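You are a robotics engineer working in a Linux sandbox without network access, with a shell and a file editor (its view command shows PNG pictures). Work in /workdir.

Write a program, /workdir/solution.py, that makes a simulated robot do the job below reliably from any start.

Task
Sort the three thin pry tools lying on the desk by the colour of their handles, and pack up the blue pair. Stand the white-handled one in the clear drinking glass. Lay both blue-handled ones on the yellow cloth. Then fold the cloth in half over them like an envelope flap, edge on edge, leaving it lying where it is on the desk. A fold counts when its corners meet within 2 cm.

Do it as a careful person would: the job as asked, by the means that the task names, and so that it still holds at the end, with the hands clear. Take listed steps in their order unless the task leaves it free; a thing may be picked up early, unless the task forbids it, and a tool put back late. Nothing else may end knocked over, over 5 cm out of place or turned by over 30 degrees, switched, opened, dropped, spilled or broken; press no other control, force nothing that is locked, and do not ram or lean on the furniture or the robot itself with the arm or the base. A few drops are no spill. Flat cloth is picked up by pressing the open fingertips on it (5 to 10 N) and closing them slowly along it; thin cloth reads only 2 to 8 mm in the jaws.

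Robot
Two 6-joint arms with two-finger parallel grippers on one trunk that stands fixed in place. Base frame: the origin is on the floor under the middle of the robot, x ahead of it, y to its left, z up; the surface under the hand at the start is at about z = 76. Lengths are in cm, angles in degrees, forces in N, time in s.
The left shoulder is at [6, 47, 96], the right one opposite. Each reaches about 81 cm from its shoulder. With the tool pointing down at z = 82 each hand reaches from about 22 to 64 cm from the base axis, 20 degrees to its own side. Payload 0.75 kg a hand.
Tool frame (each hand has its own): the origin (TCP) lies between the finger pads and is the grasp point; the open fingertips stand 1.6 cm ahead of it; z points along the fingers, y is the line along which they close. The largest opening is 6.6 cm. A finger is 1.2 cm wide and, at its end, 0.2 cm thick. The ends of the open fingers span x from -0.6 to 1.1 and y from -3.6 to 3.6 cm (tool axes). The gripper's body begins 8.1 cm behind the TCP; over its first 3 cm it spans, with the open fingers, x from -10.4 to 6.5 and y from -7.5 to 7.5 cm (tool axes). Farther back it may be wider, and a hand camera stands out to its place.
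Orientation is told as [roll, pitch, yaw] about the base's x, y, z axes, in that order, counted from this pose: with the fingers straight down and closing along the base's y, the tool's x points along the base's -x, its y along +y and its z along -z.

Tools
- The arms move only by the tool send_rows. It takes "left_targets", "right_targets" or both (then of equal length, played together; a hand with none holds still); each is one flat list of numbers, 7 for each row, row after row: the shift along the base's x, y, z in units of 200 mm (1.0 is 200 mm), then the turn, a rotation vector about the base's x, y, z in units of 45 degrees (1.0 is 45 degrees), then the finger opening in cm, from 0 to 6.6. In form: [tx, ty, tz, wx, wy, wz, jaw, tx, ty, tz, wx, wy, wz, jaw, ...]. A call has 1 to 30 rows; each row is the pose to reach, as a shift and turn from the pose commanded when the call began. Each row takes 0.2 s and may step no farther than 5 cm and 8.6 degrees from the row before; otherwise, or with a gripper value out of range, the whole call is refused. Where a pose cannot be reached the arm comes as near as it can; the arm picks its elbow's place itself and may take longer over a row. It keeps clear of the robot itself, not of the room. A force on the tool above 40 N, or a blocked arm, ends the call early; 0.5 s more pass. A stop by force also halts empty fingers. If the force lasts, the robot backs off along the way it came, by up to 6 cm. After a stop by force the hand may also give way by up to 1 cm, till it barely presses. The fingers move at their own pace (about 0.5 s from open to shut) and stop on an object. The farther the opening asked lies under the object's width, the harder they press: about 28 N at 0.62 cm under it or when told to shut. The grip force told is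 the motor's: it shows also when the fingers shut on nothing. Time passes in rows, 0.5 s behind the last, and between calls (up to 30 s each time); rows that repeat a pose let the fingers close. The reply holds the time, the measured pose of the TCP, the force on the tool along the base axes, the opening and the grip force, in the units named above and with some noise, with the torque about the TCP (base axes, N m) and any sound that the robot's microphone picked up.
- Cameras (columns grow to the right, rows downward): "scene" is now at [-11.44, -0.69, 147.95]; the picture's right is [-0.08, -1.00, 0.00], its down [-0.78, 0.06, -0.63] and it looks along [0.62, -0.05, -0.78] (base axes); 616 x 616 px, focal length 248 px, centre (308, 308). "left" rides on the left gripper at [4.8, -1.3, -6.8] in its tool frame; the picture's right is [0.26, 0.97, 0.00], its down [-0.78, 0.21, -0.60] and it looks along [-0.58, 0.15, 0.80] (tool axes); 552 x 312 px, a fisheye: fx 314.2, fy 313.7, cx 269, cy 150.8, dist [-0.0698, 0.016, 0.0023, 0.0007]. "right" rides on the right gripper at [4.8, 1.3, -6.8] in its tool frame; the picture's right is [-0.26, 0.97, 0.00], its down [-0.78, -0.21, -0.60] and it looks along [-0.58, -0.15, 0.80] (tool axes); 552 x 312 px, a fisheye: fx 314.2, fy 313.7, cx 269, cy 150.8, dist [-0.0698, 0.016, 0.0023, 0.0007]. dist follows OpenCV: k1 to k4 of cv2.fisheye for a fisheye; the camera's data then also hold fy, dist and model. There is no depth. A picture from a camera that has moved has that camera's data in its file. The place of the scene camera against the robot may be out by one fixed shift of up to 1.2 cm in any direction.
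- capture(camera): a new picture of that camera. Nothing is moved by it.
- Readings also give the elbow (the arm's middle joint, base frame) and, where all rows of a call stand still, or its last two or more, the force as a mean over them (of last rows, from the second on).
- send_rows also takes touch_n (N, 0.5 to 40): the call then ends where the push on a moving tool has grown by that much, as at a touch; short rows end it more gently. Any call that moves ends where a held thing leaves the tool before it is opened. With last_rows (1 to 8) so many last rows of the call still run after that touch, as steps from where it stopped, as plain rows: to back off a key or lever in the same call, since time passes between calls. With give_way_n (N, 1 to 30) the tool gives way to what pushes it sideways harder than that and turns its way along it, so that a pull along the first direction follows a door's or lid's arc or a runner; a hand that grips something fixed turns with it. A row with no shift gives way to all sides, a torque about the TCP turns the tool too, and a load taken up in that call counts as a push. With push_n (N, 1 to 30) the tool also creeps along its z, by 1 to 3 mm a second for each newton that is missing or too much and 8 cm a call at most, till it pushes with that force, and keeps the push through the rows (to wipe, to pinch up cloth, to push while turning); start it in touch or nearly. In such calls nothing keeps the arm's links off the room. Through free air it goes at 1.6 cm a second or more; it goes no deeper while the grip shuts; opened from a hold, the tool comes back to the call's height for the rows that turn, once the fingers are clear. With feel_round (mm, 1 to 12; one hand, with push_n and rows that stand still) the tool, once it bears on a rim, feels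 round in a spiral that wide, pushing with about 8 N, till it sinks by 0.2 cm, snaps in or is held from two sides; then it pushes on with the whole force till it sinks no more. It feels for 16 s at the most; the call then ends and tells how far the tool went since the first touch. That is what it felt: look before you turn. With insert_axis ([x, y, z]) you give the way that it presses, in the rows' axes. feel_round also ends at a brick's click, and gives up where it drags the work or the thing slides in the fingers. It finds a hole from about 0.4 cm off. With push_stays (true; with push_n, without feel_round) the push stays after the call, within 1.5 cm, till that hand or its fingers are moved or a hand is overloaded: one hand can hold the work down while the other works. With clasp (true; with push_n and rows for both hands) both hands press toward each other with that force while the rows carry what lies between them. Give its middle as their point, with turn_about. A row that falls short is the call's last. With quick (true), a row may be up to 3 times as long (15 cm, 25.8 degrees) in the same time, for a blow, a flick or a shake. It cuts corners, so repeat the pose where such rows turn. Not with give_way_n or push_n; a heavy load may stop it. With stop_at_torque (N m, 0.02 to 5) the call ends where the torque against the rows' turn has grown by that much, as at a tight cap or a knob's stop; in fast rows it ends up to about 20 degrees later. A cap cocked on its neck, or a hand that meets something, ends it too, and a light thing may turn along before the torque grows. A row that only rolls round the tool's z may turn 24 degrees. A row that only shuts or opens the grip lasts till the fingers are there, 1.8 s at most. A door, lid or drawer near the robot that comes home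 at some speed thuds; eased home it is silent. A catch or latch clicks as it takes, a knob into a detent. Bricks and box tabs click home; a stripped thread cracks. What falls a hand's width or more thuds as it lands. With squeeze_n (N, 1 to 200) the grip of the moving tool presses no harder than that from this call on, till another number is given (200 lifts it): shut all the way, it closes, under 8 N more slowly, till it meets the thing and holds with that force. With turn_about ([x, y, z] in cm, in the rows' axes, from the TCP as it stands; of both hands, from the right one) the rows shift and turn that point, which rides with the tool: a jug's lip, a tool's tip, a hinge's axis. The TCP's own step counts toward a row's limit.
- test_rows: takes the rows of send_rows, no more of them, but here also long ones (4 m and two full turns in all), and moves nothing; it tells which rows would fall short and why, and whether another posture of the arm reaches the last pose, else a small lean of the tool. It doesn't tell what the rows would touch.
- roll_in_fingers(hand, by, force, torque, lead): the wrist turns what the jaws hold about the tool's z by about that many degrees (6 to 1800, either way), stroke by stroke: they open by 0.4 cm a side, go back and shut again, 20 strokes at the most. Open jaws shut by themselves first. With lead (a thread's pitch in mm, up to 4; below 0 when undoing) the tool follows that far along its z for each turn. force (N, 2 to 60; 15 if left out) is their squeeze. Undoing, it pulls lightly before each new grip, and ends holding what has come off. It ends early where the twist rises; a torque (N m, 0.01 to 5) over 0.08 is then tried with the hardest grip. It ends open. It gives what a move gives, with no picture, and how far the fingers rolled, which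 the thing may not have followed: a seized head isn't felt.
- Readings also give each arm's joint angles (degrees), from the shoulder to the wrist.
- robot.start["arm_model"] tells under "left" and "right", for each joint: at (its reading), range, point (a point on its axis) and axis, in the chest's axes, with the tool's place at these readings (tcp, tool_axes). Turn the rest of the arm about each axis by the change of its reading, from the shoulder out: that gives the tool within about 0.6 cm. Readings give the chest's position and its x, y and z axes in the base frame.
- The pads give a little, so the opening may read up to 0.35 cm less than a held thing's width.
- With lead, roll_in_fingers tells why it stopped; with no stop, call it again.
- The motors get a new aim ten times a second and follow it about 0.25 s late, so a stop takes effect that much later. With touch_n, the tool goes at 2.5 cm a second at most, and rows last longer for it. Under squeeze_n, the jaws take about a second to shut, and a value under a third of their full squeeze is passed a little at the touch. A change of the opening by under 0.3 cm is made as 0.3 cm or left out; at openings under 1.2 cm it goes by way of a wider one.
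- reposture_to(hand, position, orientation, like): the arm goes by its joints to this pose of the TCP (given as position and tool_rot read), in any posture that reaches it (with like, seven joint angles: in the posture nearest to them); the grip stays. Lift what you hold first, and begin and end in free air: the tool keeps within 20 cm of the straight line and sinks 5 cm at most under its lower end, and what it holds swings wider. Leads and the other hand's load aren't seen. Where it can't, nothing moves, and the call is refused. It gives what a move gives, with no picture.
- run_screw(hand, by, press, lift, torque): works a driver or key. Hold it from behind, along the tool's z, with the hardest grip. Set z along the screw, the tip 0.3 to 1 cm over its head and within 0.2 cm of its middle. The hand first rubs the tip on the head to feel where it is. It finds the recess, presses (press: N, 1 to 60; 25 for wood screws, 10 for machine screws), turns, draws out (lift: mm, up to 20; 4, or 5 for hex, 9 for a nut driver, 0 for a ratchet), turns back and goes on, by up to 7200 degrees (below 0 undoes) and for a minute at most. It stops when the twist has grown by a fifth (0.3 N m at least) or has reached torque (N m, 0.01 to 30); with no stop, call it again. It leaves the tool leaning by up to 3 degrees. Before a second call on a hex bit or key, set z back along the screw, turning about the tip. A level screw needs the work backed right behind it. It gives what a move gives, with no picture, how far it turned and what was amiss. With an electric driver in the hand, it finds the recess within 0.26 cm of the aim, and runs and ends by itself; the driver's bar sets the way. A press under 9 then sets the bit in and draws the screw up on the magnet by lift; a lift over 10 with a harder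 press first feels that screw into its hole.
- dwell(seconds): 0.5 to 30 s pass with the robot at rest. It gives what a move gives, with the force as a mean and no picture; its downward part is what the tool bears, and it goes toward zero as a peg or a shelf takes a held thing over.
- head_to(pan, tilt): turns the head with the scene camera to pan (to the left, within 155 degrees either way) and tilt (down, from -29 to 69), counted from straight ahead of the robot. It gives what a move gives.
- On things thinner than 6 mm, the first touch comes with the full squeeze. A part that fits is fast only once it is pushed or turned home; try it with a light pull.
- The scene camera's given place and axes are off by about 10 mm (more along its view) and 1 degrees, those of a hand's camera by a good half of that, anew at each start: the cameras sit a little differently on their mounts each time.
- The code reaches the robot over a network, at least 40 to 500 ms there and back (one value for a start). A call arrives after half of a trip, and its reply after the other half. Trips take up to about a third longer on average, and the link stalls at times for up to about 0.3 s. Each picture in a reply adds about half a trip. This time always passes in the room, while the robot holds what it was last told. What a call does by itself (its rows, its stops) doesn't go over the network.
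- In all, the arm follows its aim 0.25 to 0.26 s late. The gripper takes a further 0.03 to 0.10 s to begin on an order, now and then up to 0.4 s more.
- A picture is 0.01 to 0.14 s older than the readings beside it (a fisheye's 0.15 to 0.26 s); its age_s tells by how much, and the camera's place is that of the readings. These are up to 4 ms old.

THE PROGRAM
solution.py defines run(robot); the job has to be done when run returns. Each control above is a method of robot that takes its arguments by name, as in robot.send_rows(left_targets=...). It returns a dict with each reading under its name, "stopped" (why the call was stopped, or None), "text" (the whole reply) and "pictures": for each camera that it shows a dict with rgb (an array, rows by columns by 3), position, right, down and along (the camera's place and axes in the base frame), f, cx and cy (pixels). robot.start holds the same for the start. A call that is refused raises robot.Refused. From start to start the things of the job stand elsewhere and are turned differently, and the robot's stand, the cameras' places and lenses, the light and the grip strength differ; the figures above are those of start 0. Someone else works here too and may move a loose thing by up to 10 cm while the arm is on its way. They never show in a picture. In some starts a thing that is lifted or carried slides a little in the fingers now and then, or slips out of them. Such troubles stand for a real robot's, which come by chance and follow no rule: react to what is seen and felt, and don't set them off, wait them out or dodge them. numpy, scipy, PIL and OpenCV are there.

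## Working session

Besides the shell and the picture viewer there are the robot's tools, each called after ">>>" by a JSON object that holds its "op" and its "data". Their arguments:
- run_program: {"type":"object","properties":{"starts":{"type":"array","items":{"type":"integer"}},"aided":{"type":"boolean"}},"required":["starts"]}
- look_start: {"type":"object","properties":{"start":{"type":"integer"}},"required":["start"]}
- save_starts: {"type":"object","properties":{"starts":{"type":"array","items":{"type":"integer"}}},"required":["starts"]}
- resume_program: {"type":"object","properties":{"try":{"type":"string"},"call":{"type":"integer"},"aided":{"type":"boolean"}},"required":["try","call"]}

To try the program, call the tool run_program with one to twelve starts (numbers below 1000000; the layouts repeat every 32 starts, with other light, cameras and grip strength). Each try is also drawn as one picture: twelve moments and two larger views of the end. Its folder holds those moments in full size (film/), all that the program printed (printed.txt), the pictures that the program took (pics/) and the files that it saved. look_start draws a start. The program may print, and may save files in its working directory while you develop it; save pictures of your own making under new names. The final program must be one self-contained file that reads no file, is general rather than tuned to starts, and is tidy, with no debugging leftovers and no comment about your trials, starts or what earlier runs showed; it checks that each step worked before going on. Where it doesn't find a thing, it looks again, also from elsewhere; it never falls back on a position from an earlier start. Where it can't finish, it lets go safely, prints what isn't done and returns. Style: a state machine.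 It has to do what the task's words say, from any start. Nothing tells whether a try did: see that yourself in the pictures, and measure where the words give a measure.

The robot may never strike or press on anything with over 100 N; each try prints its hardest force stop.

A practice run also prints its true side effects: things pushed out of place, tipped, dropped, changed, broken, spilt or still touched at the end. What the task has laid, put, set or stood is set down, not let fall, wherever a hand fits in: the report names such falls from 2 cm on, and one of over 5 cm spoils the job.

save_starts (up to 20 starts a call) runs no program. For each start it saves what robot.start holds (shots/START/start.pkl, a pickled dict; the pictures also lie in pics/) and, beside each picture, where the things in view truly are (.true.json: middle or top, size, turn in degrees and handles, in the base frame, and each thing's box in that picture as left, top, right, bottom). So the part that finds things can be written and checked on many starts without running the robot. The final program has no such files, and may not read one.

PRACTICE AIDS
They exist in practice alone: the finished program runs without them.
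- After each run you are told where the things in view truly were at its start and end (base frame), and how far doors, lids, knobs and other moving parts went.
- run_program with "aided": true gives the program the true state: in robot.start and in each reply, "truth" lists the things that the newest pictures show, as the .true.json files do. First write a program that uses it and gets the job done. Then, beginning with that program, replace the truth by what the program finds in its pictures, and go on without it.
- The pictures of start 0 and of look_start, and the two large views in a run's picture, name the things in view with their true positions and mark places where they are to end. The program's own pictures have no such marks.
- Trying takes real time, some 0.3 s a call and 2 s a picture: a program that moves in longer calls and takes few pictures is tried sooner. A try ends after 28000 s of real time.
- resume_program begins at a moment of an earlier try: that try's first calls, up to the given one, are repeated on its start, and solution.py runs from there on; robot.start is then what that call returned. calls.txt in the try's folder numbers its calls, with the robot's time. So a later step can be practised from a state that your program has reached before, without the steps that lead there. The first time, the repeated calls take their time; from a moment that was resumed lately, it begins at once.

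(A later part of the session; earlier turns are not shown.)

```bash
cd /workdir; cat dev/lg.sh; cat dev/s.py; wc -l dev/*.py | tail -40
```

```text
#!/bin/bash
for d in /workdir/runs/$1_*; do echo "$(basename $d | cut -c10-): $(cat $d/log.txt | uniq -c | sed "s#^ *1 ##" | cut -c1-600 | sed 's/ (the readings are.*//; s/; the commanded pose.*//; s/, approached as far.*//; s/the force on the tool passed its limit//' | tr '\n' ' ' | tr -s ' ' | sed 's/\[ /[/g; s/ \]/]/g')"; done | sort -k2 -n

def rel(job,tag):
    job.robot.capture(camera='scene'); c=[np.array(t['own_corners']) for t in job.robot.truth if 'cloth' in t['name']][0]
    print(tag,c[3]-c[0],c[2]-c[1],end=' '); return c
Job.swing=property(lambda s:BOTH_CORNERS)
def park1(job,arm):
    spot = arm.shoulder[XY] + 30.0 * heading(-30.0 * np.sign(arm.shoulder[1]))
    job.rig.travel(arm, pose(spot, HIGH + 3.0, 0.0), HIGH)
_rec=Job.recover
def recover(self,state):
    r=_rec(self,state)
    if len(self.grips)==1:
        self.free=[a for a in self.rig.arms if a not in self.grips][0]; park1(self,self.free); rel(self,'SLIPPED')
    return r
Job.recover=recover
def release_flap(self):
    c=rel(self,'LANDED'); arm=self.free; side=1 if arm.side=='left' else -1; tip=c[3 if side>0 else 2]
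    mid=self.cloth.point(11.0,side*9.0)
    for spot,dist,off in ((mid,28.,30.),(tip[:2],21.,26.),(tip[:2],14.,20.)):
        self.rig.look_from(arm,arm.viewpoint(np.r_[spot,CLOTH_TOP],dist,bearing(spot-arm.shoulder[XY]),off),CLEAR)
    self.robot.dwell(seconds=0.5)
Job.release_flap=release_flap
Job.finish=lambda s:None
    31 dev/h.py
    49 dev/lib0.py
   107 dev/lib1.py
   298 dev/m.py
    14 dev/mont.py
    15 dev/mont2.py
     1 dev/p.py
    13 dev/pl.py
    13 dev/pr.py
    19 dev/pv.py
    19 dev/pw.py
    14 dev/q1.py
    41 dev/q2.py
    20 dev/q3.py
    17 dev/q4.py
     9 dev/quiet.py
    27 dev/r.py
    23 dev/s.py
  1156 dev/solution_029.py
  1278 dev/solution_043.py
  1285 dev/solution_048.py
  1291 dev/solution_053.py
  1308 dev/solution_075.py
  1309 dev/solution_076.py
    21 dev/summ.py
   647 dev/t.py
    18 dev/t1.py
    44 dev/t2.py
    12 dev/t3.py
     8 dev/t4.py
    10 dev/t5.py
    12 dev/t6.py
     9 dev/t7.py
     8 dev/t8.py
    11 dev/t9.py
    14 dev/tr.py
    97 dev/v0.py
   189 dev/v1.py
    78 dev/v2.py
 10766 total
```

```bash
cd /workdir; bash dev/lg.sh 078 | cut -c1-1500; echo; cat runs/078_start1440/printed.txt | head
```

```text
1450: 0 SLIP=('carry_flap', 7, 'left') al 0.8 0.7 foot 78.0 [0. -0. 0.1] [-11.8 14.6 4.5] g0.4/0/0.0 g0.25/0/0.0 z 5 carry_flap: SIM SLIP SLIPPED [24. -2.4 0.6] [24.8 -0.7 6.] LANDED [20.1 -9.7 0.5] [2.5 1. 1.9] 
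1441: 1 SLIP=('carry_flap', 7, 'right') al 1.6 1.9 foot 78.5 [0. 0. 0.1] [-16.1 14. 5.3] g0.2/0/0.0 g0.58/0/0.0 z 6 carry_flap: SIM SLIP SLIPPED [24.7 -1.9 5.2] [21.9 -0.2 0.4] LANDED [2.7 -0.5 2.2] [17.4 9.2 0.4] 
1449: 2 SLIP=('carry_flap', 12, 'left') al 1.1 1.5 foot 77.2 [-0. -0.1 0.1] [-14. 12.3 4.8] g0.55/0/0.0 g0.74/0/0.0 z 8 carry_flap: SIM SLIP SLIPPED [18.8 -3. 0.5] [22.6 0.2 8.6] LANDED [16.6 -5.8 1.3] [2.1 1.4 2.4] 
1447: 3 SLIP=('carry_flap', 12, 'right') al 1.2 2.2 foot 77.6 [-0. 0. 0.2] [2.4 -4.5 4.9] g0.44/0/0.0 g0.51/0/0.0 z 9 carry_flap: SIM SLIP SLIPPED [22.5 -1.5 8.8] [16.4 2.1 0.4] LANDED [2.9 -0.2 2.9] [14. 7. 0.4] 
1443: 4 SLIP=('carry_flap', 16, 'left') al 1.1 1.6 foot 77.9 [-0.1 0. -0.] [-16. 13.8 4.] g0.24/0/0.0 g0.24/0/0.0 z 10 carry_flap: SIM SLIP SLIPPED [10. -6.2 0.5] [20.2 -0.6 11.2] LANDED [9.2 -6.7 0.5] [3.7 -0.4 2.6] 
1444: 5 SLIP=('carry_flap', 16, 'right') al 2.3 2.4 foot 78.6 [0. 0. -0.] [2.9 -4.8 3.5] g0.23/0/0.0 g0.48/0/0.0 z 11 carry_flap: SIM SLIP SLIPPED [19. -1.3 9.9] [12.2 2.1 0.5] LANDED [1.9 -1.1 1.9] [11.2 4.6 0.4] 
1440: 6 SLIP=('carry_flap', 20, 'left') al 2.6 2.0 foot 78.4 [-0. 0. -0.1] [-12.7 19.6 4.9] pick_blue: no loose blue tool is to be seen 5 pick_blue: no loose blue tool is to be seen 
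1448: 7 SLIP=('carry_flap', 20, 'right') al 1.1 1.6 pick_white: the white tool is not where it was pick_white: the tool is not in the fingers foot 77.9 [-0. 0. 0.1] [-12.8 13.3 5.1] g0.49/0/0.0 g0.65/0/0.0 lift_corners: stopped in row 1 (right hand): the held thing left the tool g0.41/0/0.0 g0.66/0/0.0 z 12 carry_flap: SIM SLIP SLIPPED [17.3 -1.8 12.3] [9.5 4.1 0.5] LANDED [1.9 -0.6 2.7] [9.3 4.4 0.4] 
1445: 8 SLIP=('carry_flap', 24, 'left') al 0.8 2.2 foot 78.2 [0.1 -0.1 0.1] [0.5 1. 5.1] g0.26/0/0.0 g0.6/0/0.0 z 11 carry_flap: SIM SLIP SLIPPED [18.9 -5.7 1.2] [13.7 -0.7 13.1] LANDED [18.4 -7.2 2.1] [2.5 1.2 2.7] 
1452: 9 SLIP=('carry_flap', 24, 'right') al 1.8 0.9 foot 77.9 [0. -0. 0.2] [-13.4 15.5 4.9] lean6 g0.28/0/0.0 g0.48/0/0.0 z 13 carry_flap: SIM SLIP SLIPPED [14.3 -0.9 11.6] [17.8 5.3 2.] LANDED [1.6 -0.9 2.6] [3.5 5.2 0.4] 
1442: 10 SLIP=('carry_flap', 29, 'left') al 1.7 0.7 foot 77.2 [0. -0. -0.] [3.6 -4.3 3.9] g0.22/0/0.0 g0.26/0/0.0 z 10 carry_flap: SIM SLIP SLIPPED [1.1 -5. 0.6] [9.9 0.1 11.6] LANDED [1.1 -5. 0.6] [1.9 1.1 2.5] 
1446: 11 SLIP=('carry_flap', 29, 'right') al 0.8 2.9 foot 78.2 [-0. 0. 0.1] [4.9 -5.6 5.] g0.24/0/0.0 g0.27/0/0.0 z 11 carry_flap: SIM SLIP SLIPPED [11.6 -1.2 10.7] [6. 3.4 0.4] LANDED [1.9 -0.7 2.8] [5.6 3.7 0.4] 
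```

```bash
cd /workdir; cat dev/t.py
```

```text
# ---------------------------------------------------------------- the job

DESK = 76.0
CLOTH_TOP = DESK + 0.4
SKIM, LOW, CLEAR, HIGH = DESK + np.array([4.3, 6.0, 17.0, 24.0])    # heights to travel at
GRIP_FROM_BUTT = {"white": 2.7, "blue": 4.2}
PACKING_DEPTHS = (9.5, 6.5)                                 # of the blue tools, from the cloth's near edge
PINCH_JAW, PINCH_GAP, PINCH_FORCE = 3.5, 0.7, 7.0           # the outer finger starts just beyond the tip
PAD_OFFSET = 0.25                                           # of the finger pads from the TCP
LEFT, RIGHT = 1, -1
SEARCH = ((2, 4), (2, 14), (12, 4), (2, -6), (-4, 4), (12, 16), (12, -10), (0, 24), (2, -20), (20, 4))


class Swing(NamedTuple):
    """The way of a held corner. Its tip lies beyond the fingers, so they stop short of and inside their target."""
    peak: float         # height of the arch
    lift: float         # extra height on the way down
    short: float
    inside: float
    turn: float         # of the hand, outward
    bow: float = 0.0    # of the arch toward a corner that has landed, which keeps the edge between them slack
    veer: float = 0.0   # of the way down, to the same end


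BOTH_CORNERS = Swing(peak=13.0, lift=1.5, short=2.05, inside=1.55, turn=33.0)
FIRST_CORNER = Swing(peak=16.0, lift=4.5, short=2.7, inside=-0.3, turn=33.0)
SECOND_CORNER = Swing(peak=14.0, lift=3.5, short=1.4, inside=1.8, turn=38.0, bow=9.5, veer=38.0)


class Cloth:
    """The spread cloth. Its near edge stays; its far edge is folded over onto that."""

    def __init__(self, corners):
        edges = np.roll(corners, 1, axis=0) - corners
        self.size = np.linalg.norm(edges, axis=1).mean()
        self.middle = corners.mean(axis=0)
        self.ahead = bearing(self.middle - min(corners + edges / 2, key=length))

    def vector(self, far, left):
        return far * heading(self.ahead) + left * heading(self.ahead + 90.0)

    def point(self, depth, left):
        return self.middle + self.vector(depth - self.size / 2, left)

    def place(self, point):
        """A point's depth behind the near edge and its distance to the left of the middle."""
        offset = point - self.point(0.0, 0.0)
        return offset @ heading(self.ahead), offset @ heading(self.ahead + 90.0)

    def near_corner(self, side):
        return self.point(0.0, side * self.size / 2)

    def far_corner(self, side):
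        return self.point(self.size, side * self.size / 2)

    def will_cover(self, tool):
        ends = [self.place(tool.point(along)) for along in (0.0, TOOL_LENGTH)]
        return all(1.5 < depth < self.size / 2 - 1.5 and abs(left) < self.size / 2 - 1.0 for depth, left in ends)


class Grip:
    """A hand's hold on a far corner of the cloth."""

    def __init__(self, side, corner, diagonal):
        self.side, self.corner, self.diagonal = side, corner, diagonal
        self.target = None      # the near corner that it goes to
        self.yaw_ahead = None   # the hand's yaw with the outer finger on the far side
        self.askew = 0.0        # between the jaws and the corner's diagonal
        self.inset = 0.0        # of the fingers along the far edge, to keep clear of things beside the cloth
        self.lean = 0.0         # of the hand as it pinched; a leaning hand leaves a shorter tip

    def before_target(self, cloth, swing, distance):
        """Where the fingers are to be when the corner has that distance left to go."""
        short = swing.short - 0.055 * self.lean - 0.025 * abs(self.askew)
        inside = swing.inside + self.inset + 0.022 * abs(self.askew)
        distance = max(distance - short, 0.0)
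        return (self.target + cloth.vector(short, -self.side * inside)
                + distance * heading(bearing(self.corner - self.target) - self.side * swing.veer))


class Job:
    """A state machine: each state is a method that returns the next one."""

    def __init__(self, robot):
        self.robot = robot
        self.rig = Rig(robot)
        self.todo = ["stand the white tool in the glass", "lay both blue tools on the cloth", "fold the cloth"]
        self.arm = None             # the arm that handles the tools
        self.cloth = None
        self.scene_turn = np.eye(3)
        self.tool_spot = None       # where the tools lay at first
        self.last_seen = {}         # where a tool of each colour was last seen or held
        self.picked_at = None       # the pose in which the held tool was taken
        self.glass = None
        self.leans_toward = None
        self.packed = []
        self.landed = []            # the sides whose far corner has been folded over
        self.grips = {}             # by arm
        self.after_setback = {
            **dict.fromkeys((self.raise_white, self.stand_white, self.check_white), self.pick_white),
            self.lay_blue: self.check_blue,
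            **dict.fromkeys((self.pinch_corners, self.lift_corners, self.carry_flap, self.land_flap,
                             self.release_flap, self.check_fold), self.check_cloth)}

    @property
    def swing(self):
        return BOTH_CORNERS if len(self.grips) == 2 else SECOND_CORNER if self.landed else FIRST_CORNER

    def run(self):
        state, setbacks = self.look_round, {}
        while state:
            try:
                state = state()
            except (Setback, self.robot.Refused) as trouble:
                print(f"{state.__name__}: {trouble}")
                setbacks[state] = setbacks.get(state, 0) + 1
                state = self.recover(state) if setbacks[state] < 6 else None
        self.finish()

    # ------------------------------------------------------------ states

    def look_round(self):
        """Finds the cloth, checks the cameras by it and chooses the arm for the tools."""
        self.park()
        scene = self.see_cloth()
        self.note_tool_spot(scene)
        self.arm = min(self.rig.arms, key=lambda arm: length(self.tool_spot - arm.shoulder[XY]))
        for arm in sorted(self.rig.arms, key=lambda arm: arm is self.arm):
            self.check_camera(arm)
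            if arm is not self.arm:
                self.park()
        self.align_scene_camera(scene)
        return self.find_glass

    def find_glass(self):
        for view, point in self.views_round():
            glass, share = glass_rim(view, point + self.cloth.vector(8.0, 0.0), 16.0, DESK)
            if share > 0.45 and self.cloth.place(glass)[0] < self.cloth.size and self.see_glass(glass, 24.0, 26.0):
                return self.stand_white if self.arm.holding else self.pick_white
        raise Setback("the glass is not to be seen")

    def pick_white(self):
        if self.pick("white"):
            return self.raise_white
        if self.leans_toward is None:
            raise Setback("no white tool is to be seen")
        return self.check_white     # it has been over the glass and may have slipped into it

    def raise_white(self):
        """Climbs with the tool past the glass and away from the desk's edge, so that the desk stays under it."""
        arm, cloth = self.arm, self.cloth
        inward = max(cloth.size / 2 - 2.0 - cloth.place(arm.aim[XY])[0], 0.0)
        away = np.sign(cloth.place(arm.aim[XY])[1] - cloth.place(self.tool_spot)[1])    # from the other tools
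        for aside in away * np.arange(0.0, 13.0, 2.0):
            beside = arm.drawn_in(changed(arm.aim, xy=arm.aim[XY] + cloth.vector(0.0, aside)))
            top = arm.drawn_in(changed(beside, xy=beside[XY] + cloth.vector(inward, 0.0), z=CLEAR))
            if self.clears_glass(glide(beside, top, 1.0)) and self.clears_glass(glide(arm.aim, beside, 1.0), 0.5):
                self.rig.move(arm, beside, top)
                break
        return self.stand_white

    def stand_white(self):
        """Tips the hand until the tool hangs blade down, and sets it on the bottom of the glass."""
        arm, rig = self.arm, self.rig
        if not self.see_glass(self.glass, 20.0, 18.0):
            return self.find_glass
        standing, path = self.way_into_glass()
        rig.play({arm: path})
        self.leans_toward = bearing(standing[LEAN])
        rig.steer({arm: standing[XYZ] + [0.0, 0.0, GLASS_HEIGHT + 0.5]}, 1.0, 0.3)
        try:
            rig.steer({arm: standing[XYZ] + [0.0, 0.0, 1.6]}, 0.8, 0.3)
            rig.steer({arm: standing[XYZ]}, 0.35, give=0.7)
        except Blocked:
            if arm.at[Z] > standing[Z] + 3.5:
                raise
            rig.ease(arm)   # the tool hangs lower than it was taken, and is on the bottom already
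        self.expect_held()
        rig.grip([arm], [1.3, 1.6, 2.0, 2.5, 3.5, 3.5])
        back = arm.aim[XYZ] - 4.0 * axes_of(arm.aim)[:, 2]
        rig.move(arm, arm.drawn_in(changed(arm.aim, xy=back[XY], z=back[Z] + 3.0)), step=1.5)
        rig.move(arm, arm.drawn_in(changed(arm.aim, z=HIGH, lean=arm.aim[LEAN] / 2, jaw=OPEN)))
        return self.check_white

    def check_white(self):
        """The tool has to show in the glass; where it shows only faintly, it must not be on the desk either."""
        shows = 0.0
        for distance in (24.0, 19.0, 29.0):
            view = self.see_glass(self.glass, distance, 24.0)
            shows = max(shows, bar_across_rim(view, self.glass, self.leans_toward, DESK) if view else 0.0)
            if shows > 1.1:
                break
        if shows < 0.75 or shows <= 1.1 and self.find_tool("white"):
            raise Setback("the white tool is not to be seen in the glass")
        self.todo.pop(0)
        return self.pick_blue

    def pick_blue(self):
        if not self.pick("blue"):
            raise Setback("no loose blue tool is to be seen")
        return self.lay_blue

    def lay_blue(self):
        """Sets the tool down along the near edge, on the half of the cloth that stays."""
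        arm, rig, cloth = self.arm, self.rig, self.cloth
        taken = [cloth.place(tool.middle)[0] for tool in self.packed]
        laid = self.packing_pose(max(PACKING_DEPTHS, key=lambda depth: min((abs(depth - other) for other in taken),
                                                                           default=depth)))
        path = rig.route(arm, changed(laid, z=SKIM), SKIM)
        if not self.clears_glass(path):
            path = rig.route(arm, changed(laid, z=SKIM), CLEAR)
        rig.play({arm: path})
        below = Plan(rig.look(arm), laid[XY], 3.5, CLOTH_TOP, 0.1)
        if yellow(below.rgb[below.seen & ~finger(below.rgb) & (blueness(below.rgb) < 0.1)]).mean() < 0.5:
            self.park()
            self.see_cloth()
            raise Setback("the cloth is not under the tool")
        rig.steer({arm: laid[XYZ] + [0.0, 0.0, 1.2]}, 1.0, 0.3)
        rig.steer({arm: laid[XYZ]}, 0.4)
        self.expect_held()
        rig.grip([arm], [1.3, 1.6, 2.0, 2.0])
        rig.shift(arm, (0.0, 0.0, 6.0), 1.5)
        return self.check_blue

    def check_blue(self):
        arm = self.arm
        laid = self.packing_pose(np.mean(PACKING_DEPTHS))
        spot = laid[XY] + heading(laid[YAW])
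        view = self.rig.look_from(arm, arm.viewpoint(np.r_[spot, CLOTH_TOP], 25.0, laid[YAW], 30.0), LOW)
        self.packed = [tool for tool in blue_tools(view, spot, 18.0, CLOTH_TOP, 0.1) if self.cloth.will_cover(tool)]
        if len(self.packed) < 2:
            return self.pick_blue
        self.todo.pop(0)
        return self.check_cloth

    def check_cloth(self):
        """Sees how far the fold has got and chooses the corners to take: both, where both arms reach."""
        left, right = self.rig.arms
        self.grips = {}
        self.park()
        scene = self.see_scene()
        corners = find_cloth(scene, DESK)
        nearer = min(left, right, key=lambda arm: length(self.cloth.middle - arm.shoulder[XY]))
        if corners is not None and is_square(corners):
            self.cloth = cloth = Cloth(corners)
            self.landed = []
            self.grips = {arm: Grip(side, cloth.far_corner(side), cloth.ahead + 45.0 * side)
                          for arm, side in ((left, LEFT), (right, RIGHT))}
            if any(self.pinch_pose(arm, grip) is None for arm, grip in self.grips.items()):
                self.grips = {nearer: self.grips[nearer]}
                self.grips[nearer].inset = 0.7
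            return self.pinch_corners
        cloth = self.cloth
        tip = trailing_corner(scene, cloth.middle, cloth.ahead, cloth.size, DESK)
        if tip is None or len(self.landed) == 2:
            return self.check_fold
        side = -self.landed[0] if self.landed else np.sign(cloth.place(tip)[1])
        self.grips = {nearer: Grip(side, tip, cloth.ahead)}
        return self.pinch_corners

    def pinch_corners(self):
        for arm, grip in self.grips.items():
            self.pinch(arm, grip)
        return self.lift_corners

    def lift_corners(self):
        """A hand that had to turn away from the glass goes higher and inward, to get its knuckles past the rim."""
        goals = {}
        for arm, grip in self.grips.items():
            more = 0.1 * abs(grip.askew)
            back, inward = 0.8 + 0.25 * more, 0.4 * more
            goals[arm] = np.r_[arm.at[XY] - self.cloth.vector(back, grip.side * inward), DESK + 3.5 + more]
        self.rig.steer(goals, 1.0, 0.9)
        self.expect_corners()
        return self.carry_flap

    def carry_flap(self):
        """Carries the held corners over in an arch, turning the hands so that the cloth hangs untwisted."""
        cloth, swing = self.cloth, self.swing
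        arches = {}
        for arm, grip in self.grips.items():
            grip.target = cloth.near_corner(grip.side)
            end = pose(grip.before_target(cloth, swing, 8.0), DESK + min(8.0 + swing.lift, swing.peak - 0.7),
                       grip.yaw_ahead - grip.side * swing.turn, cloth.vector(3.0, 0.0))
            tilt = 1.2 * grip.side * grip.askew + 0.8 * grip.lean     # sets a corner that was taken askew straight
            end[LEAN] += min(tilt, 32.0) * heading(end[YAW])
            while arm.stretch(end) > REACH - 1.0 and length(end[LEAN]) < 30.0:
                end[LEAN] += heading(bearing(end[XY] - arm.shoulder[XY]))
            top = min(DESK + swing.peak, end[Z] + length(end[XY] - arm.at[XY]) / 2)
            arches[arm] = arch(arm.at, end, top, swing.bow * heading(cloth.ahead - 120.0 * grip.side))
        self.rig.play(arches)
        self.expect_corners()
        return self.land_flap

    def land_flap(self):
        """Draws the held corners down to the near corners, watching where those lie."""
        rig, cloth, grips, swing = self.rig, self.cloth, self.grips, self.swing
        seen = set()
        for distance, height in ((5.0, 5.0 + swing.lift), (swing.short + 0.8, 2.4 + 0.6 * swing.lift), (0.0, 2.3)):
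            for arm, grip in grips.items():
                outward = cloth.ahead + 135.0 * grip.side
                found = cloth_corner(rig.look(arm), grip.target, outward, CLOTH_TOP, by_finger=False)
                if found and length(found[0] - grip.target) < (2.0 if arm in seen else 5.0):
< truncated lines 306-360 >
...     arm.camera_shift = shift
                    return

    def note_tool_spot(self, scene):
        cloth = self.cloth
        blue = [tool.middle for tool in blue_tools(scene, cloth.middle, 45.0, DESK, 0.15)]
        self.tool_spot = min(blue, key=lambda middle: length(middle - cloth.middle),
                             default=cloth.point(7.0, cloth.size / 2 + 8.0))

    def align_scene_camera(self, scene):
        """Corrects the scene camera by a corner of the cloth that the hand sees from close by."""
        cloth = self.cloth
        side = np.sign(cloth.place(self.tool_spot)[1])
        supposed = cloth.near_corner(side)
        corner, _ = self.see_corner(self.arm, supposed, cloth.ahead + 135.0 * side, cloth.ahead)
        rays = [scene.axes @ (np.r_[point, CLOTH_TOP] - scene.origin) for point in (corner, supposed)]
        turn = Rotation.from_rotvec(np.cross(*rays) / np.prod([length(ray) for ray in rays])).as_matrix()
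        self.scene_turn, scene.axes = turn @ self.scene_turn, turn @ scene.axes
        self.cloth = Cloth(find_cloth(scene, DESK))
        self.note_tool_spot(scene)

    def see_corner(self, arm, near, outward, yaw):
        """Looks at a corner of the cloth from close by; where that fails, searches from higher up."""
        def look(spot, distance, off_fingers, half):
            q = arm.viewpoint(np.r_[spot, CLOTH_TOP], distance, yaw, off_fingers)
            return cloth_corner(self.rig.look_from(arm, q, CLEAR), spot, outward, CLOTH_TOP, half)

        found = look(near, 21.0, 26.0, 7.0)
        for aside in (0.0, 5.0, -5.0):
            if not found:
                rough = look(near + aside * heading(yaw + 90.0), 29.0, 32.0, 13.0)
                found = rough and (look(rough[0], 21.0, 24.0, 7.0) or rough)
        if not found:
            raise Setback("a corner of the cloth is not to be seen")
        return found

    def views_round(self, first=None):
        """Looks from above at a likely spot, then at the tools' place and its surroundings."""
        arm = self.arm
        spots = [self.tool_spot + self.cloth.vector(*offset) for offset in SEARCH]
        for spot in spots if first is None else [first, *spots]:
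            q = arm.viewpoint(np.r_[spot, DESK], 31.0, self.cloth.ahead, 23.0, 0.0 if arm.holding else OPEN)
            if arm.stretch(q) < REACH:
                yield self.rig.look_from(arm, q, CLEAR), spot

    def see_glass(self, near, distance, off_fingers):
        """Looks down into the glass until it is where the hand looks; returns that view, or None."""
        arm = self.arm
        for _ in range(4):
            yaw = bearing(near - arm.shoulder[XY])
            rim = np.r_[near, DESK + GLASS_HEIGHT]
            q = arm.viewpoint(rim, distance, yaw, off_fingers, 0.0 if arm.holding else OPEN)
            view = self.rig.look_from(arm, q, CLEAR)
            glass, share = glass_rim(view, near, 11.0, DESK)
            if share < 0.55 or self.cloth.place(glass)[0] > self.cloth.size + 2.0:
                return None
            if length(glass - near) < 2.0:
                self.glass = glass
                return view
            near = glass
        return None

    def loose_tools(self, view, colour, near, half, least_score):
        """The tools of that colour that are not yet where they belong, the likeliest first."""
        if colour == "white":
            tools = white_tools(view, near, half, DESK)
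        else:
            tools = [tool for tool in blue_tools(view, near, half, DESK, 0.1) if not self.cloth.will_cover(tool)]
            tools.sort(key=lambda tool: length(tool.middle - near))
        return [tool for tool in tools if tool.score > least_score and length(tool.middle - self.tool_spot) < 36.0
                and not behind_glass(view, tool.middle, self.glass, DESK)]

    def find_tool(self, colour):
        """Searches for a loose tool and makes sure of it from straight above, where its blade shows best."""
        arm = self.arm
        for view, spot in self.views_round(self.last_seen.pop(colour, None)):
            for rough in self.loose_tools(view, colour, spot, 22.0, 0.45)[:2]:
                radial = bearing(rough.middle - arm.shoulder[XY])
                yaw = min(rough.yaw, rough.yaw + 180.0, key=lambda yaw: abs(wrap(yaw - radial)))
                above = self.rig.look_from(arm, arm.viewpoint(np.r_[rough.middle, DESK], 23.0, yaw, 33.0), CLEAR)
                for tool in self.loose_tools(above, colour, rough.middle, 14.0, 0.6):
                    return tool
        return None

    # ------------------------------------------------------------ handling

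    def park(self):
        for arm in self.rig.arms:
            spot = arm.shoulder[XY] + 30.0 * heading(-30.0 * np.sign(arm.shoulder[1]))
            with contextlib.suppress(OutOfReach):
                if arm.stretch(arm.aim) > REACH + 2.0:
                    self.rig.bend(arm)
                self.rig.travel(arm, pose(spot, HIGH + 3.0, 0.0, jaw=0.0 if arm.holding else OPEN), HIGH)

    def pick(self, colour):
        """Finds a tool, comes down on its handle while watching that it stays, and lifts it. False: none is seen."""
        arm, rig = self.arm, self.rig
        tool = self.find_tool(colour)
        if tool is None:
            return False
        self.last_seen[colour] = tool.middle
        q = self.grasp_pose(tool.point(GRIP_FROM_BUTT[colour]), tool.yaw)
        rig.move(arm, arm.drawn_in(changed(q, z=arm.aim[Z])), changed(q, z=LOW), step=2.0)
        for height, allowed in ((4.2, 2.8), (2.0, 0.8)):
            handle = tool.point(GRIP_FROM_BUTT[colour])
            if height < 3.0:
                rig.move(arm, changed(arm.aim, yaw=arm.aim[YAW] + wrap(tool.yaw - arm.at[YAW])))
            rig.steer({arm: np.r_[handle, DESK + height]}, 1.0, 0.3)
            same = [seen for seen in self.loose_tools(rig.look(arm), colour, tool.middle, 10.0, 0.5)
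                    if length(seen.middle - tool.middle) < allowed and abs(wrap(seen.yaw - tool.yaw)) < 10.0]
            if not same:
                raise Setback(f"the {colour} tool is not where it was")
            tool = same[0]
        rig.grip([arm], [2.2])
        rig.press(arm, np.r_[tool.point(GRIP_FROM_BUTT[colour]), DESK], 3.5)
        self.picked_at = changed(arm.aim, xy=arm.at[XY], z=arm.at[Z])
        rig.ease(arm)
        rig.grip([arm], [1.7, 1.2, 0.0, 0.0, 0.0, 0.0])
        self.expect_held()
        rig.shift(arm, (0.0, 0.0, 4.0), 1.0)
        self.expect_held()
        del self.last_seen[colour]
        return True

    def grasp_pose(self, handle, yaw):
        """Fingers astride a handle, leaning along it as far as it takes to be in reach and clear of the glass."""
        def room(q):
            points = tcp_of(q) + HAND_OUTLINE @ axes_of(q).T
            beside = np.linalg.norm(points[:, XY] - self.glass, axis=1) - GLASS_RADIUS
            return min(np.maximum(beside, points[:, Z] - DESK - GLASS_HEIGHT).min(), 1.7)

        poses = [pose(handle, DESK, yaw, lean * heading(yaw), 4.0) for lean in (*range(0, 37, 6), -6, -12, -18)]
        poses = [q for q in poses if self.arm.stretch(q) < REACH - 1.5]
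        if not poses:
            raise Setback("the tool is out of reach")
        return self.arm.unwound(max(poses, key=room))

    @property
    def grasp_lean(self):
        return self.picked_at[LEAN] @ heading(self.picked_at[YAW])

    def clears_glass(self, path, margin=2.0):
        """Whether a tool that is carried level along the path keeps over the glass or beside it."""
        return all(length(q[XY] + along * heading(q[YAW]) - self.glass) > GLASS_RADIUS + margin
                   for q in path if q[Z] < CLEAR - 3.0 for along in (0.0, 3.5, 7.0, 10.0))

    def expect_held(self):
        if not 0.3 < self.arm.gap < 1.6:
            raise Setback("the tool is not in the fingers")

    def expect_corners(self):
        if not all(arm.holding for arm in self.grips):
            raise Setback("a corner of the cloth is not in the fingers")

    def packing_pose(self, depth):
        """The pose that lays the held tool at that depth of the cloth, as near its middle as the arm reaches."""
        arm, cloth = self.arm, self.cloth
        side = np.sign(cloth.place(arm.shoulder[XY])[1])
        yaw = cloth.ahead - 90.0 * side
        for left in side * np.arange(2.5, 10.0, 0.5):
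            q = pose(cloth.point(depth, left), self.picked_at[Z] + 0.7, yaw, self.grasp_lean * heading(yaw), 0.0)
            if arm.stretch(q) < REACH - 1.0:
                break
        return q

    def way_into_glass(self):
        """The pose in which the held tool stands in the glass, and a path to a point above that."""
        arm = self.arm
        tip = np.r_[(TOOL_LENGTH - GRIP_FROM_BUTT["white"]) * heading(self.picked_at[YAW]), TOOL_RADIUS]
        tip = axes_of(self.picked_at).T @ tip
        for toward in self.cloth.ahead + np.array([90.0, 75.0, 60.0, 45.0, 30.0, 15.0, 0.0, -30.0, -60.0, -90.0]):
            standing = pose((0.0, 0.0), 0.0, toward + 180.0, (68.0 - self.grasp_lean) * heading(toward), 0.0)
            foot = np.r_[self.glass - 1.2 * heading(toward), DESK + GLASS_FLOOR + 0.3]
            standing[XYZ] = foot - axes_of(standing) @ tip
            standing = arm.unwound(standing)
            above = changed(standing, z=standing[Z] + GLASS_HEIGHT + 3.0)
            path = self.rig.route(arm, above, above[Z])
            if arm.stretch(standing) < REACH - 2.0 and self.rig.can_follow(arm, path + glide(above, standing)):
                return standing, path
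        raise Setback("the hand cannot get to the glass")

    def pinch_pose(self, arm, grip):
        """Fingers astride a corner, about along its diagonal, in reach and clear of the glass; or None."""
        for turn in sorted(np.arange(-36.0, 37.0, 4.0), key=abs):
            outward = grip.diagonal + turn
            yaw = min(outward + 90.0, outward - 90.0,
                      key=lambda yaw: abs(wrap(yaw - bearing(grip.corner - arm.shoulder[XY]))))
            spot = grip.corner + (PINCH_GAP - PINCH_JAW / 2) * heading(outward) + PAD_OFFSET * heading(yaw)
            poses = (pose(spot, CLOTH_TOP, yaw, lean * heading(yaw), PINCH_JAW) for lean in range(36))
            q = next((q for q in poses if arm.stretch(q) < REACH - 0.5), None)
            if q is not None and length((tcp_of(q) + axes_of(q) @ arm.eye)[XY] - self.glass) > GLASS_RADIUS + 2.3:
                return arm.unwound(q)
        return None

    def pinch(self, arm, grip):
        """Slides a far corner against the outer finger, so that its tip rises into the jaws."""
        rig = self.rig
        grip.corner, points = self.see_corner(arm, grip.corner, grip.diagonal, bearing(grip.corner - arm.shoulder[XY]))
        if len(self.grips) == 1 and abs(wrap(points - grip.diagonal)) > 12.0:
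            grip.diagonal = points
        q = self.pinch_pose(arm, grip)
        if q is None:
            raise Setback("a far corner of the cloth is out of reach")
        rig.move(arm, *(arm.drawn_in(changed(q, z=z, jaw=2.6)) for z in (arm.aim[Z], LOW + 1.0)), step=2.0)
        offset = q[XY] - grip.corner
        while True:
            try:
                self.come_down_on(arm, grip, offset + grip.inset * self.cloth.vector(0.35, -grip.side))
                break
            except Blocked:
                rig.move(arm, changed(arm.aim, z=arm.aim[Z] + 3.0, jaw=2.6), step=1.0)
                grip.inset += 0.7
                if grip.inset > 2.5:
                    raise
        rig.grip([arm], [*np.arange(PINCH_JAW - 0.4, 1.1, -0.4), 0.0, 0.0, 0.0, 0.0])
        if not arm.holding:
            raise Setback("the fingers missed the cloth")
        outward = q[YAW] + 90.0 * np.sign(wrap(grip.diagonal - q[YAW]))
        grip.yaw_ahead = q[YAW] + wrap(self.cloth.ahead - outward)
        grip.askew = wrap(outward - grip.diagonal)
        grip.lean = length(q[LEAN])

    def come_down_on(self, arm, grip, offset):
        """Brings the open fingertips to bear at an offset from the corner, looking at it on the way."""
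        rig = self.rig
        for height in (3.4, 1.6):
            rig.steer({arm: np.r_[grip.corner + offset, CLOTH_TOP + height]}, 1.0 if height > 3.0 else 0.6, 0.25)
            found = cloth_corner(rig.look(arm), grip.corner, grip.diagonal, CLOTH_TOP, 3.5)
            if found:
                grip.corner = found[0]
            rig.steer({arm: np.r_[grip.corner + offset, CLOTH_TOP + height]}, 0.6)
        rig.grip([arm], [PINCH_JAW])
        rig.press(arm, np.r_[grip.corner + offset, CLOTH_TOP], PINCH_FORCE)

    # ------------------------------------------------------------ setbacks

    def recover(self, state):
        """Gets the hands clear after a setback and tells where to go on."""
        try:
            if state in (self.carry_flap, self.land_flap):
                empty = [arm for arm in self.grips if not arm.holding]
                if len(empty) < len(self.grips):
                    for arm in empty:
                        del self.grips[arm]
                        self.rig.grip([arm], [3.0])
                        self.rise(arm)
                    return state
            if state in (self.raise_white, self.stand_white, self.lay_blue, self.find_glass) and self.arm.holding:
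                self.rise(self.arm)
                return state
            self.let_go()
        except (Setback, self.robot.Refused) as trouble:
            print(f"recovering: {trouble}")
        return self.after_setback.get(state, state)

    def rise(self, arm):
        if arm.at[Z] < CLEAR:
            self.rig.move(arm, arm.drawn_in(changed(arm.aim, z=arm.aim[Z] + CLEAR - arm.at[Z])), step=1.5)

    def let_go(self):
        for arm in self.rig.arms:
            if arm.aim[JAW] == 0.0:
                self.rig.grip([arm], [1.3, 2.0, 3.0, 3.0])
            self.rise(arm)

    def finish(self):
        try:
            if self.arm and self.arm.holding and not self.grips:
                self.rig.travel(self.arm, changed(self.picked_at, z=LOW, jaw=0.0), CLEAR)
                self.rig.steer({self.arm: self.picked_at[XYZ] + [0.0, 0.0, 0.4]})
            self.let_go()
            self.park()
        except (Setback, self.robot.Refused) as trouble:
            print(f"parking: {trouble}")
        print("Not done: " + "; ".join(self.todo) if self.todo else "Done.")


def arch(start, end, top, bow, rows=34):
    """Poses from start to end along an arch whose top has the given height and whose middle is bowed sideways."""
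    rise, fall = max(top - start[Z], 0.1), max(top - end[Z], 0.1)
    middle = rise ** (2 / 3) / (rise ** (2 / 3) + fall ** (2 / 3))
    steps = np.linspace(0.0, 1.0, rows + 1)[1:]
    return [changed(q, xy=q[XY] + np.sin(np.pi * u) * bow, z=top - rise * abs(u / middle - 1.0) ** 1.5, jaw=0.0)
            for u, q in zip(steps, start + np.outer(steps, end - start))]


def run(robot):
    Job(robot).run()
```

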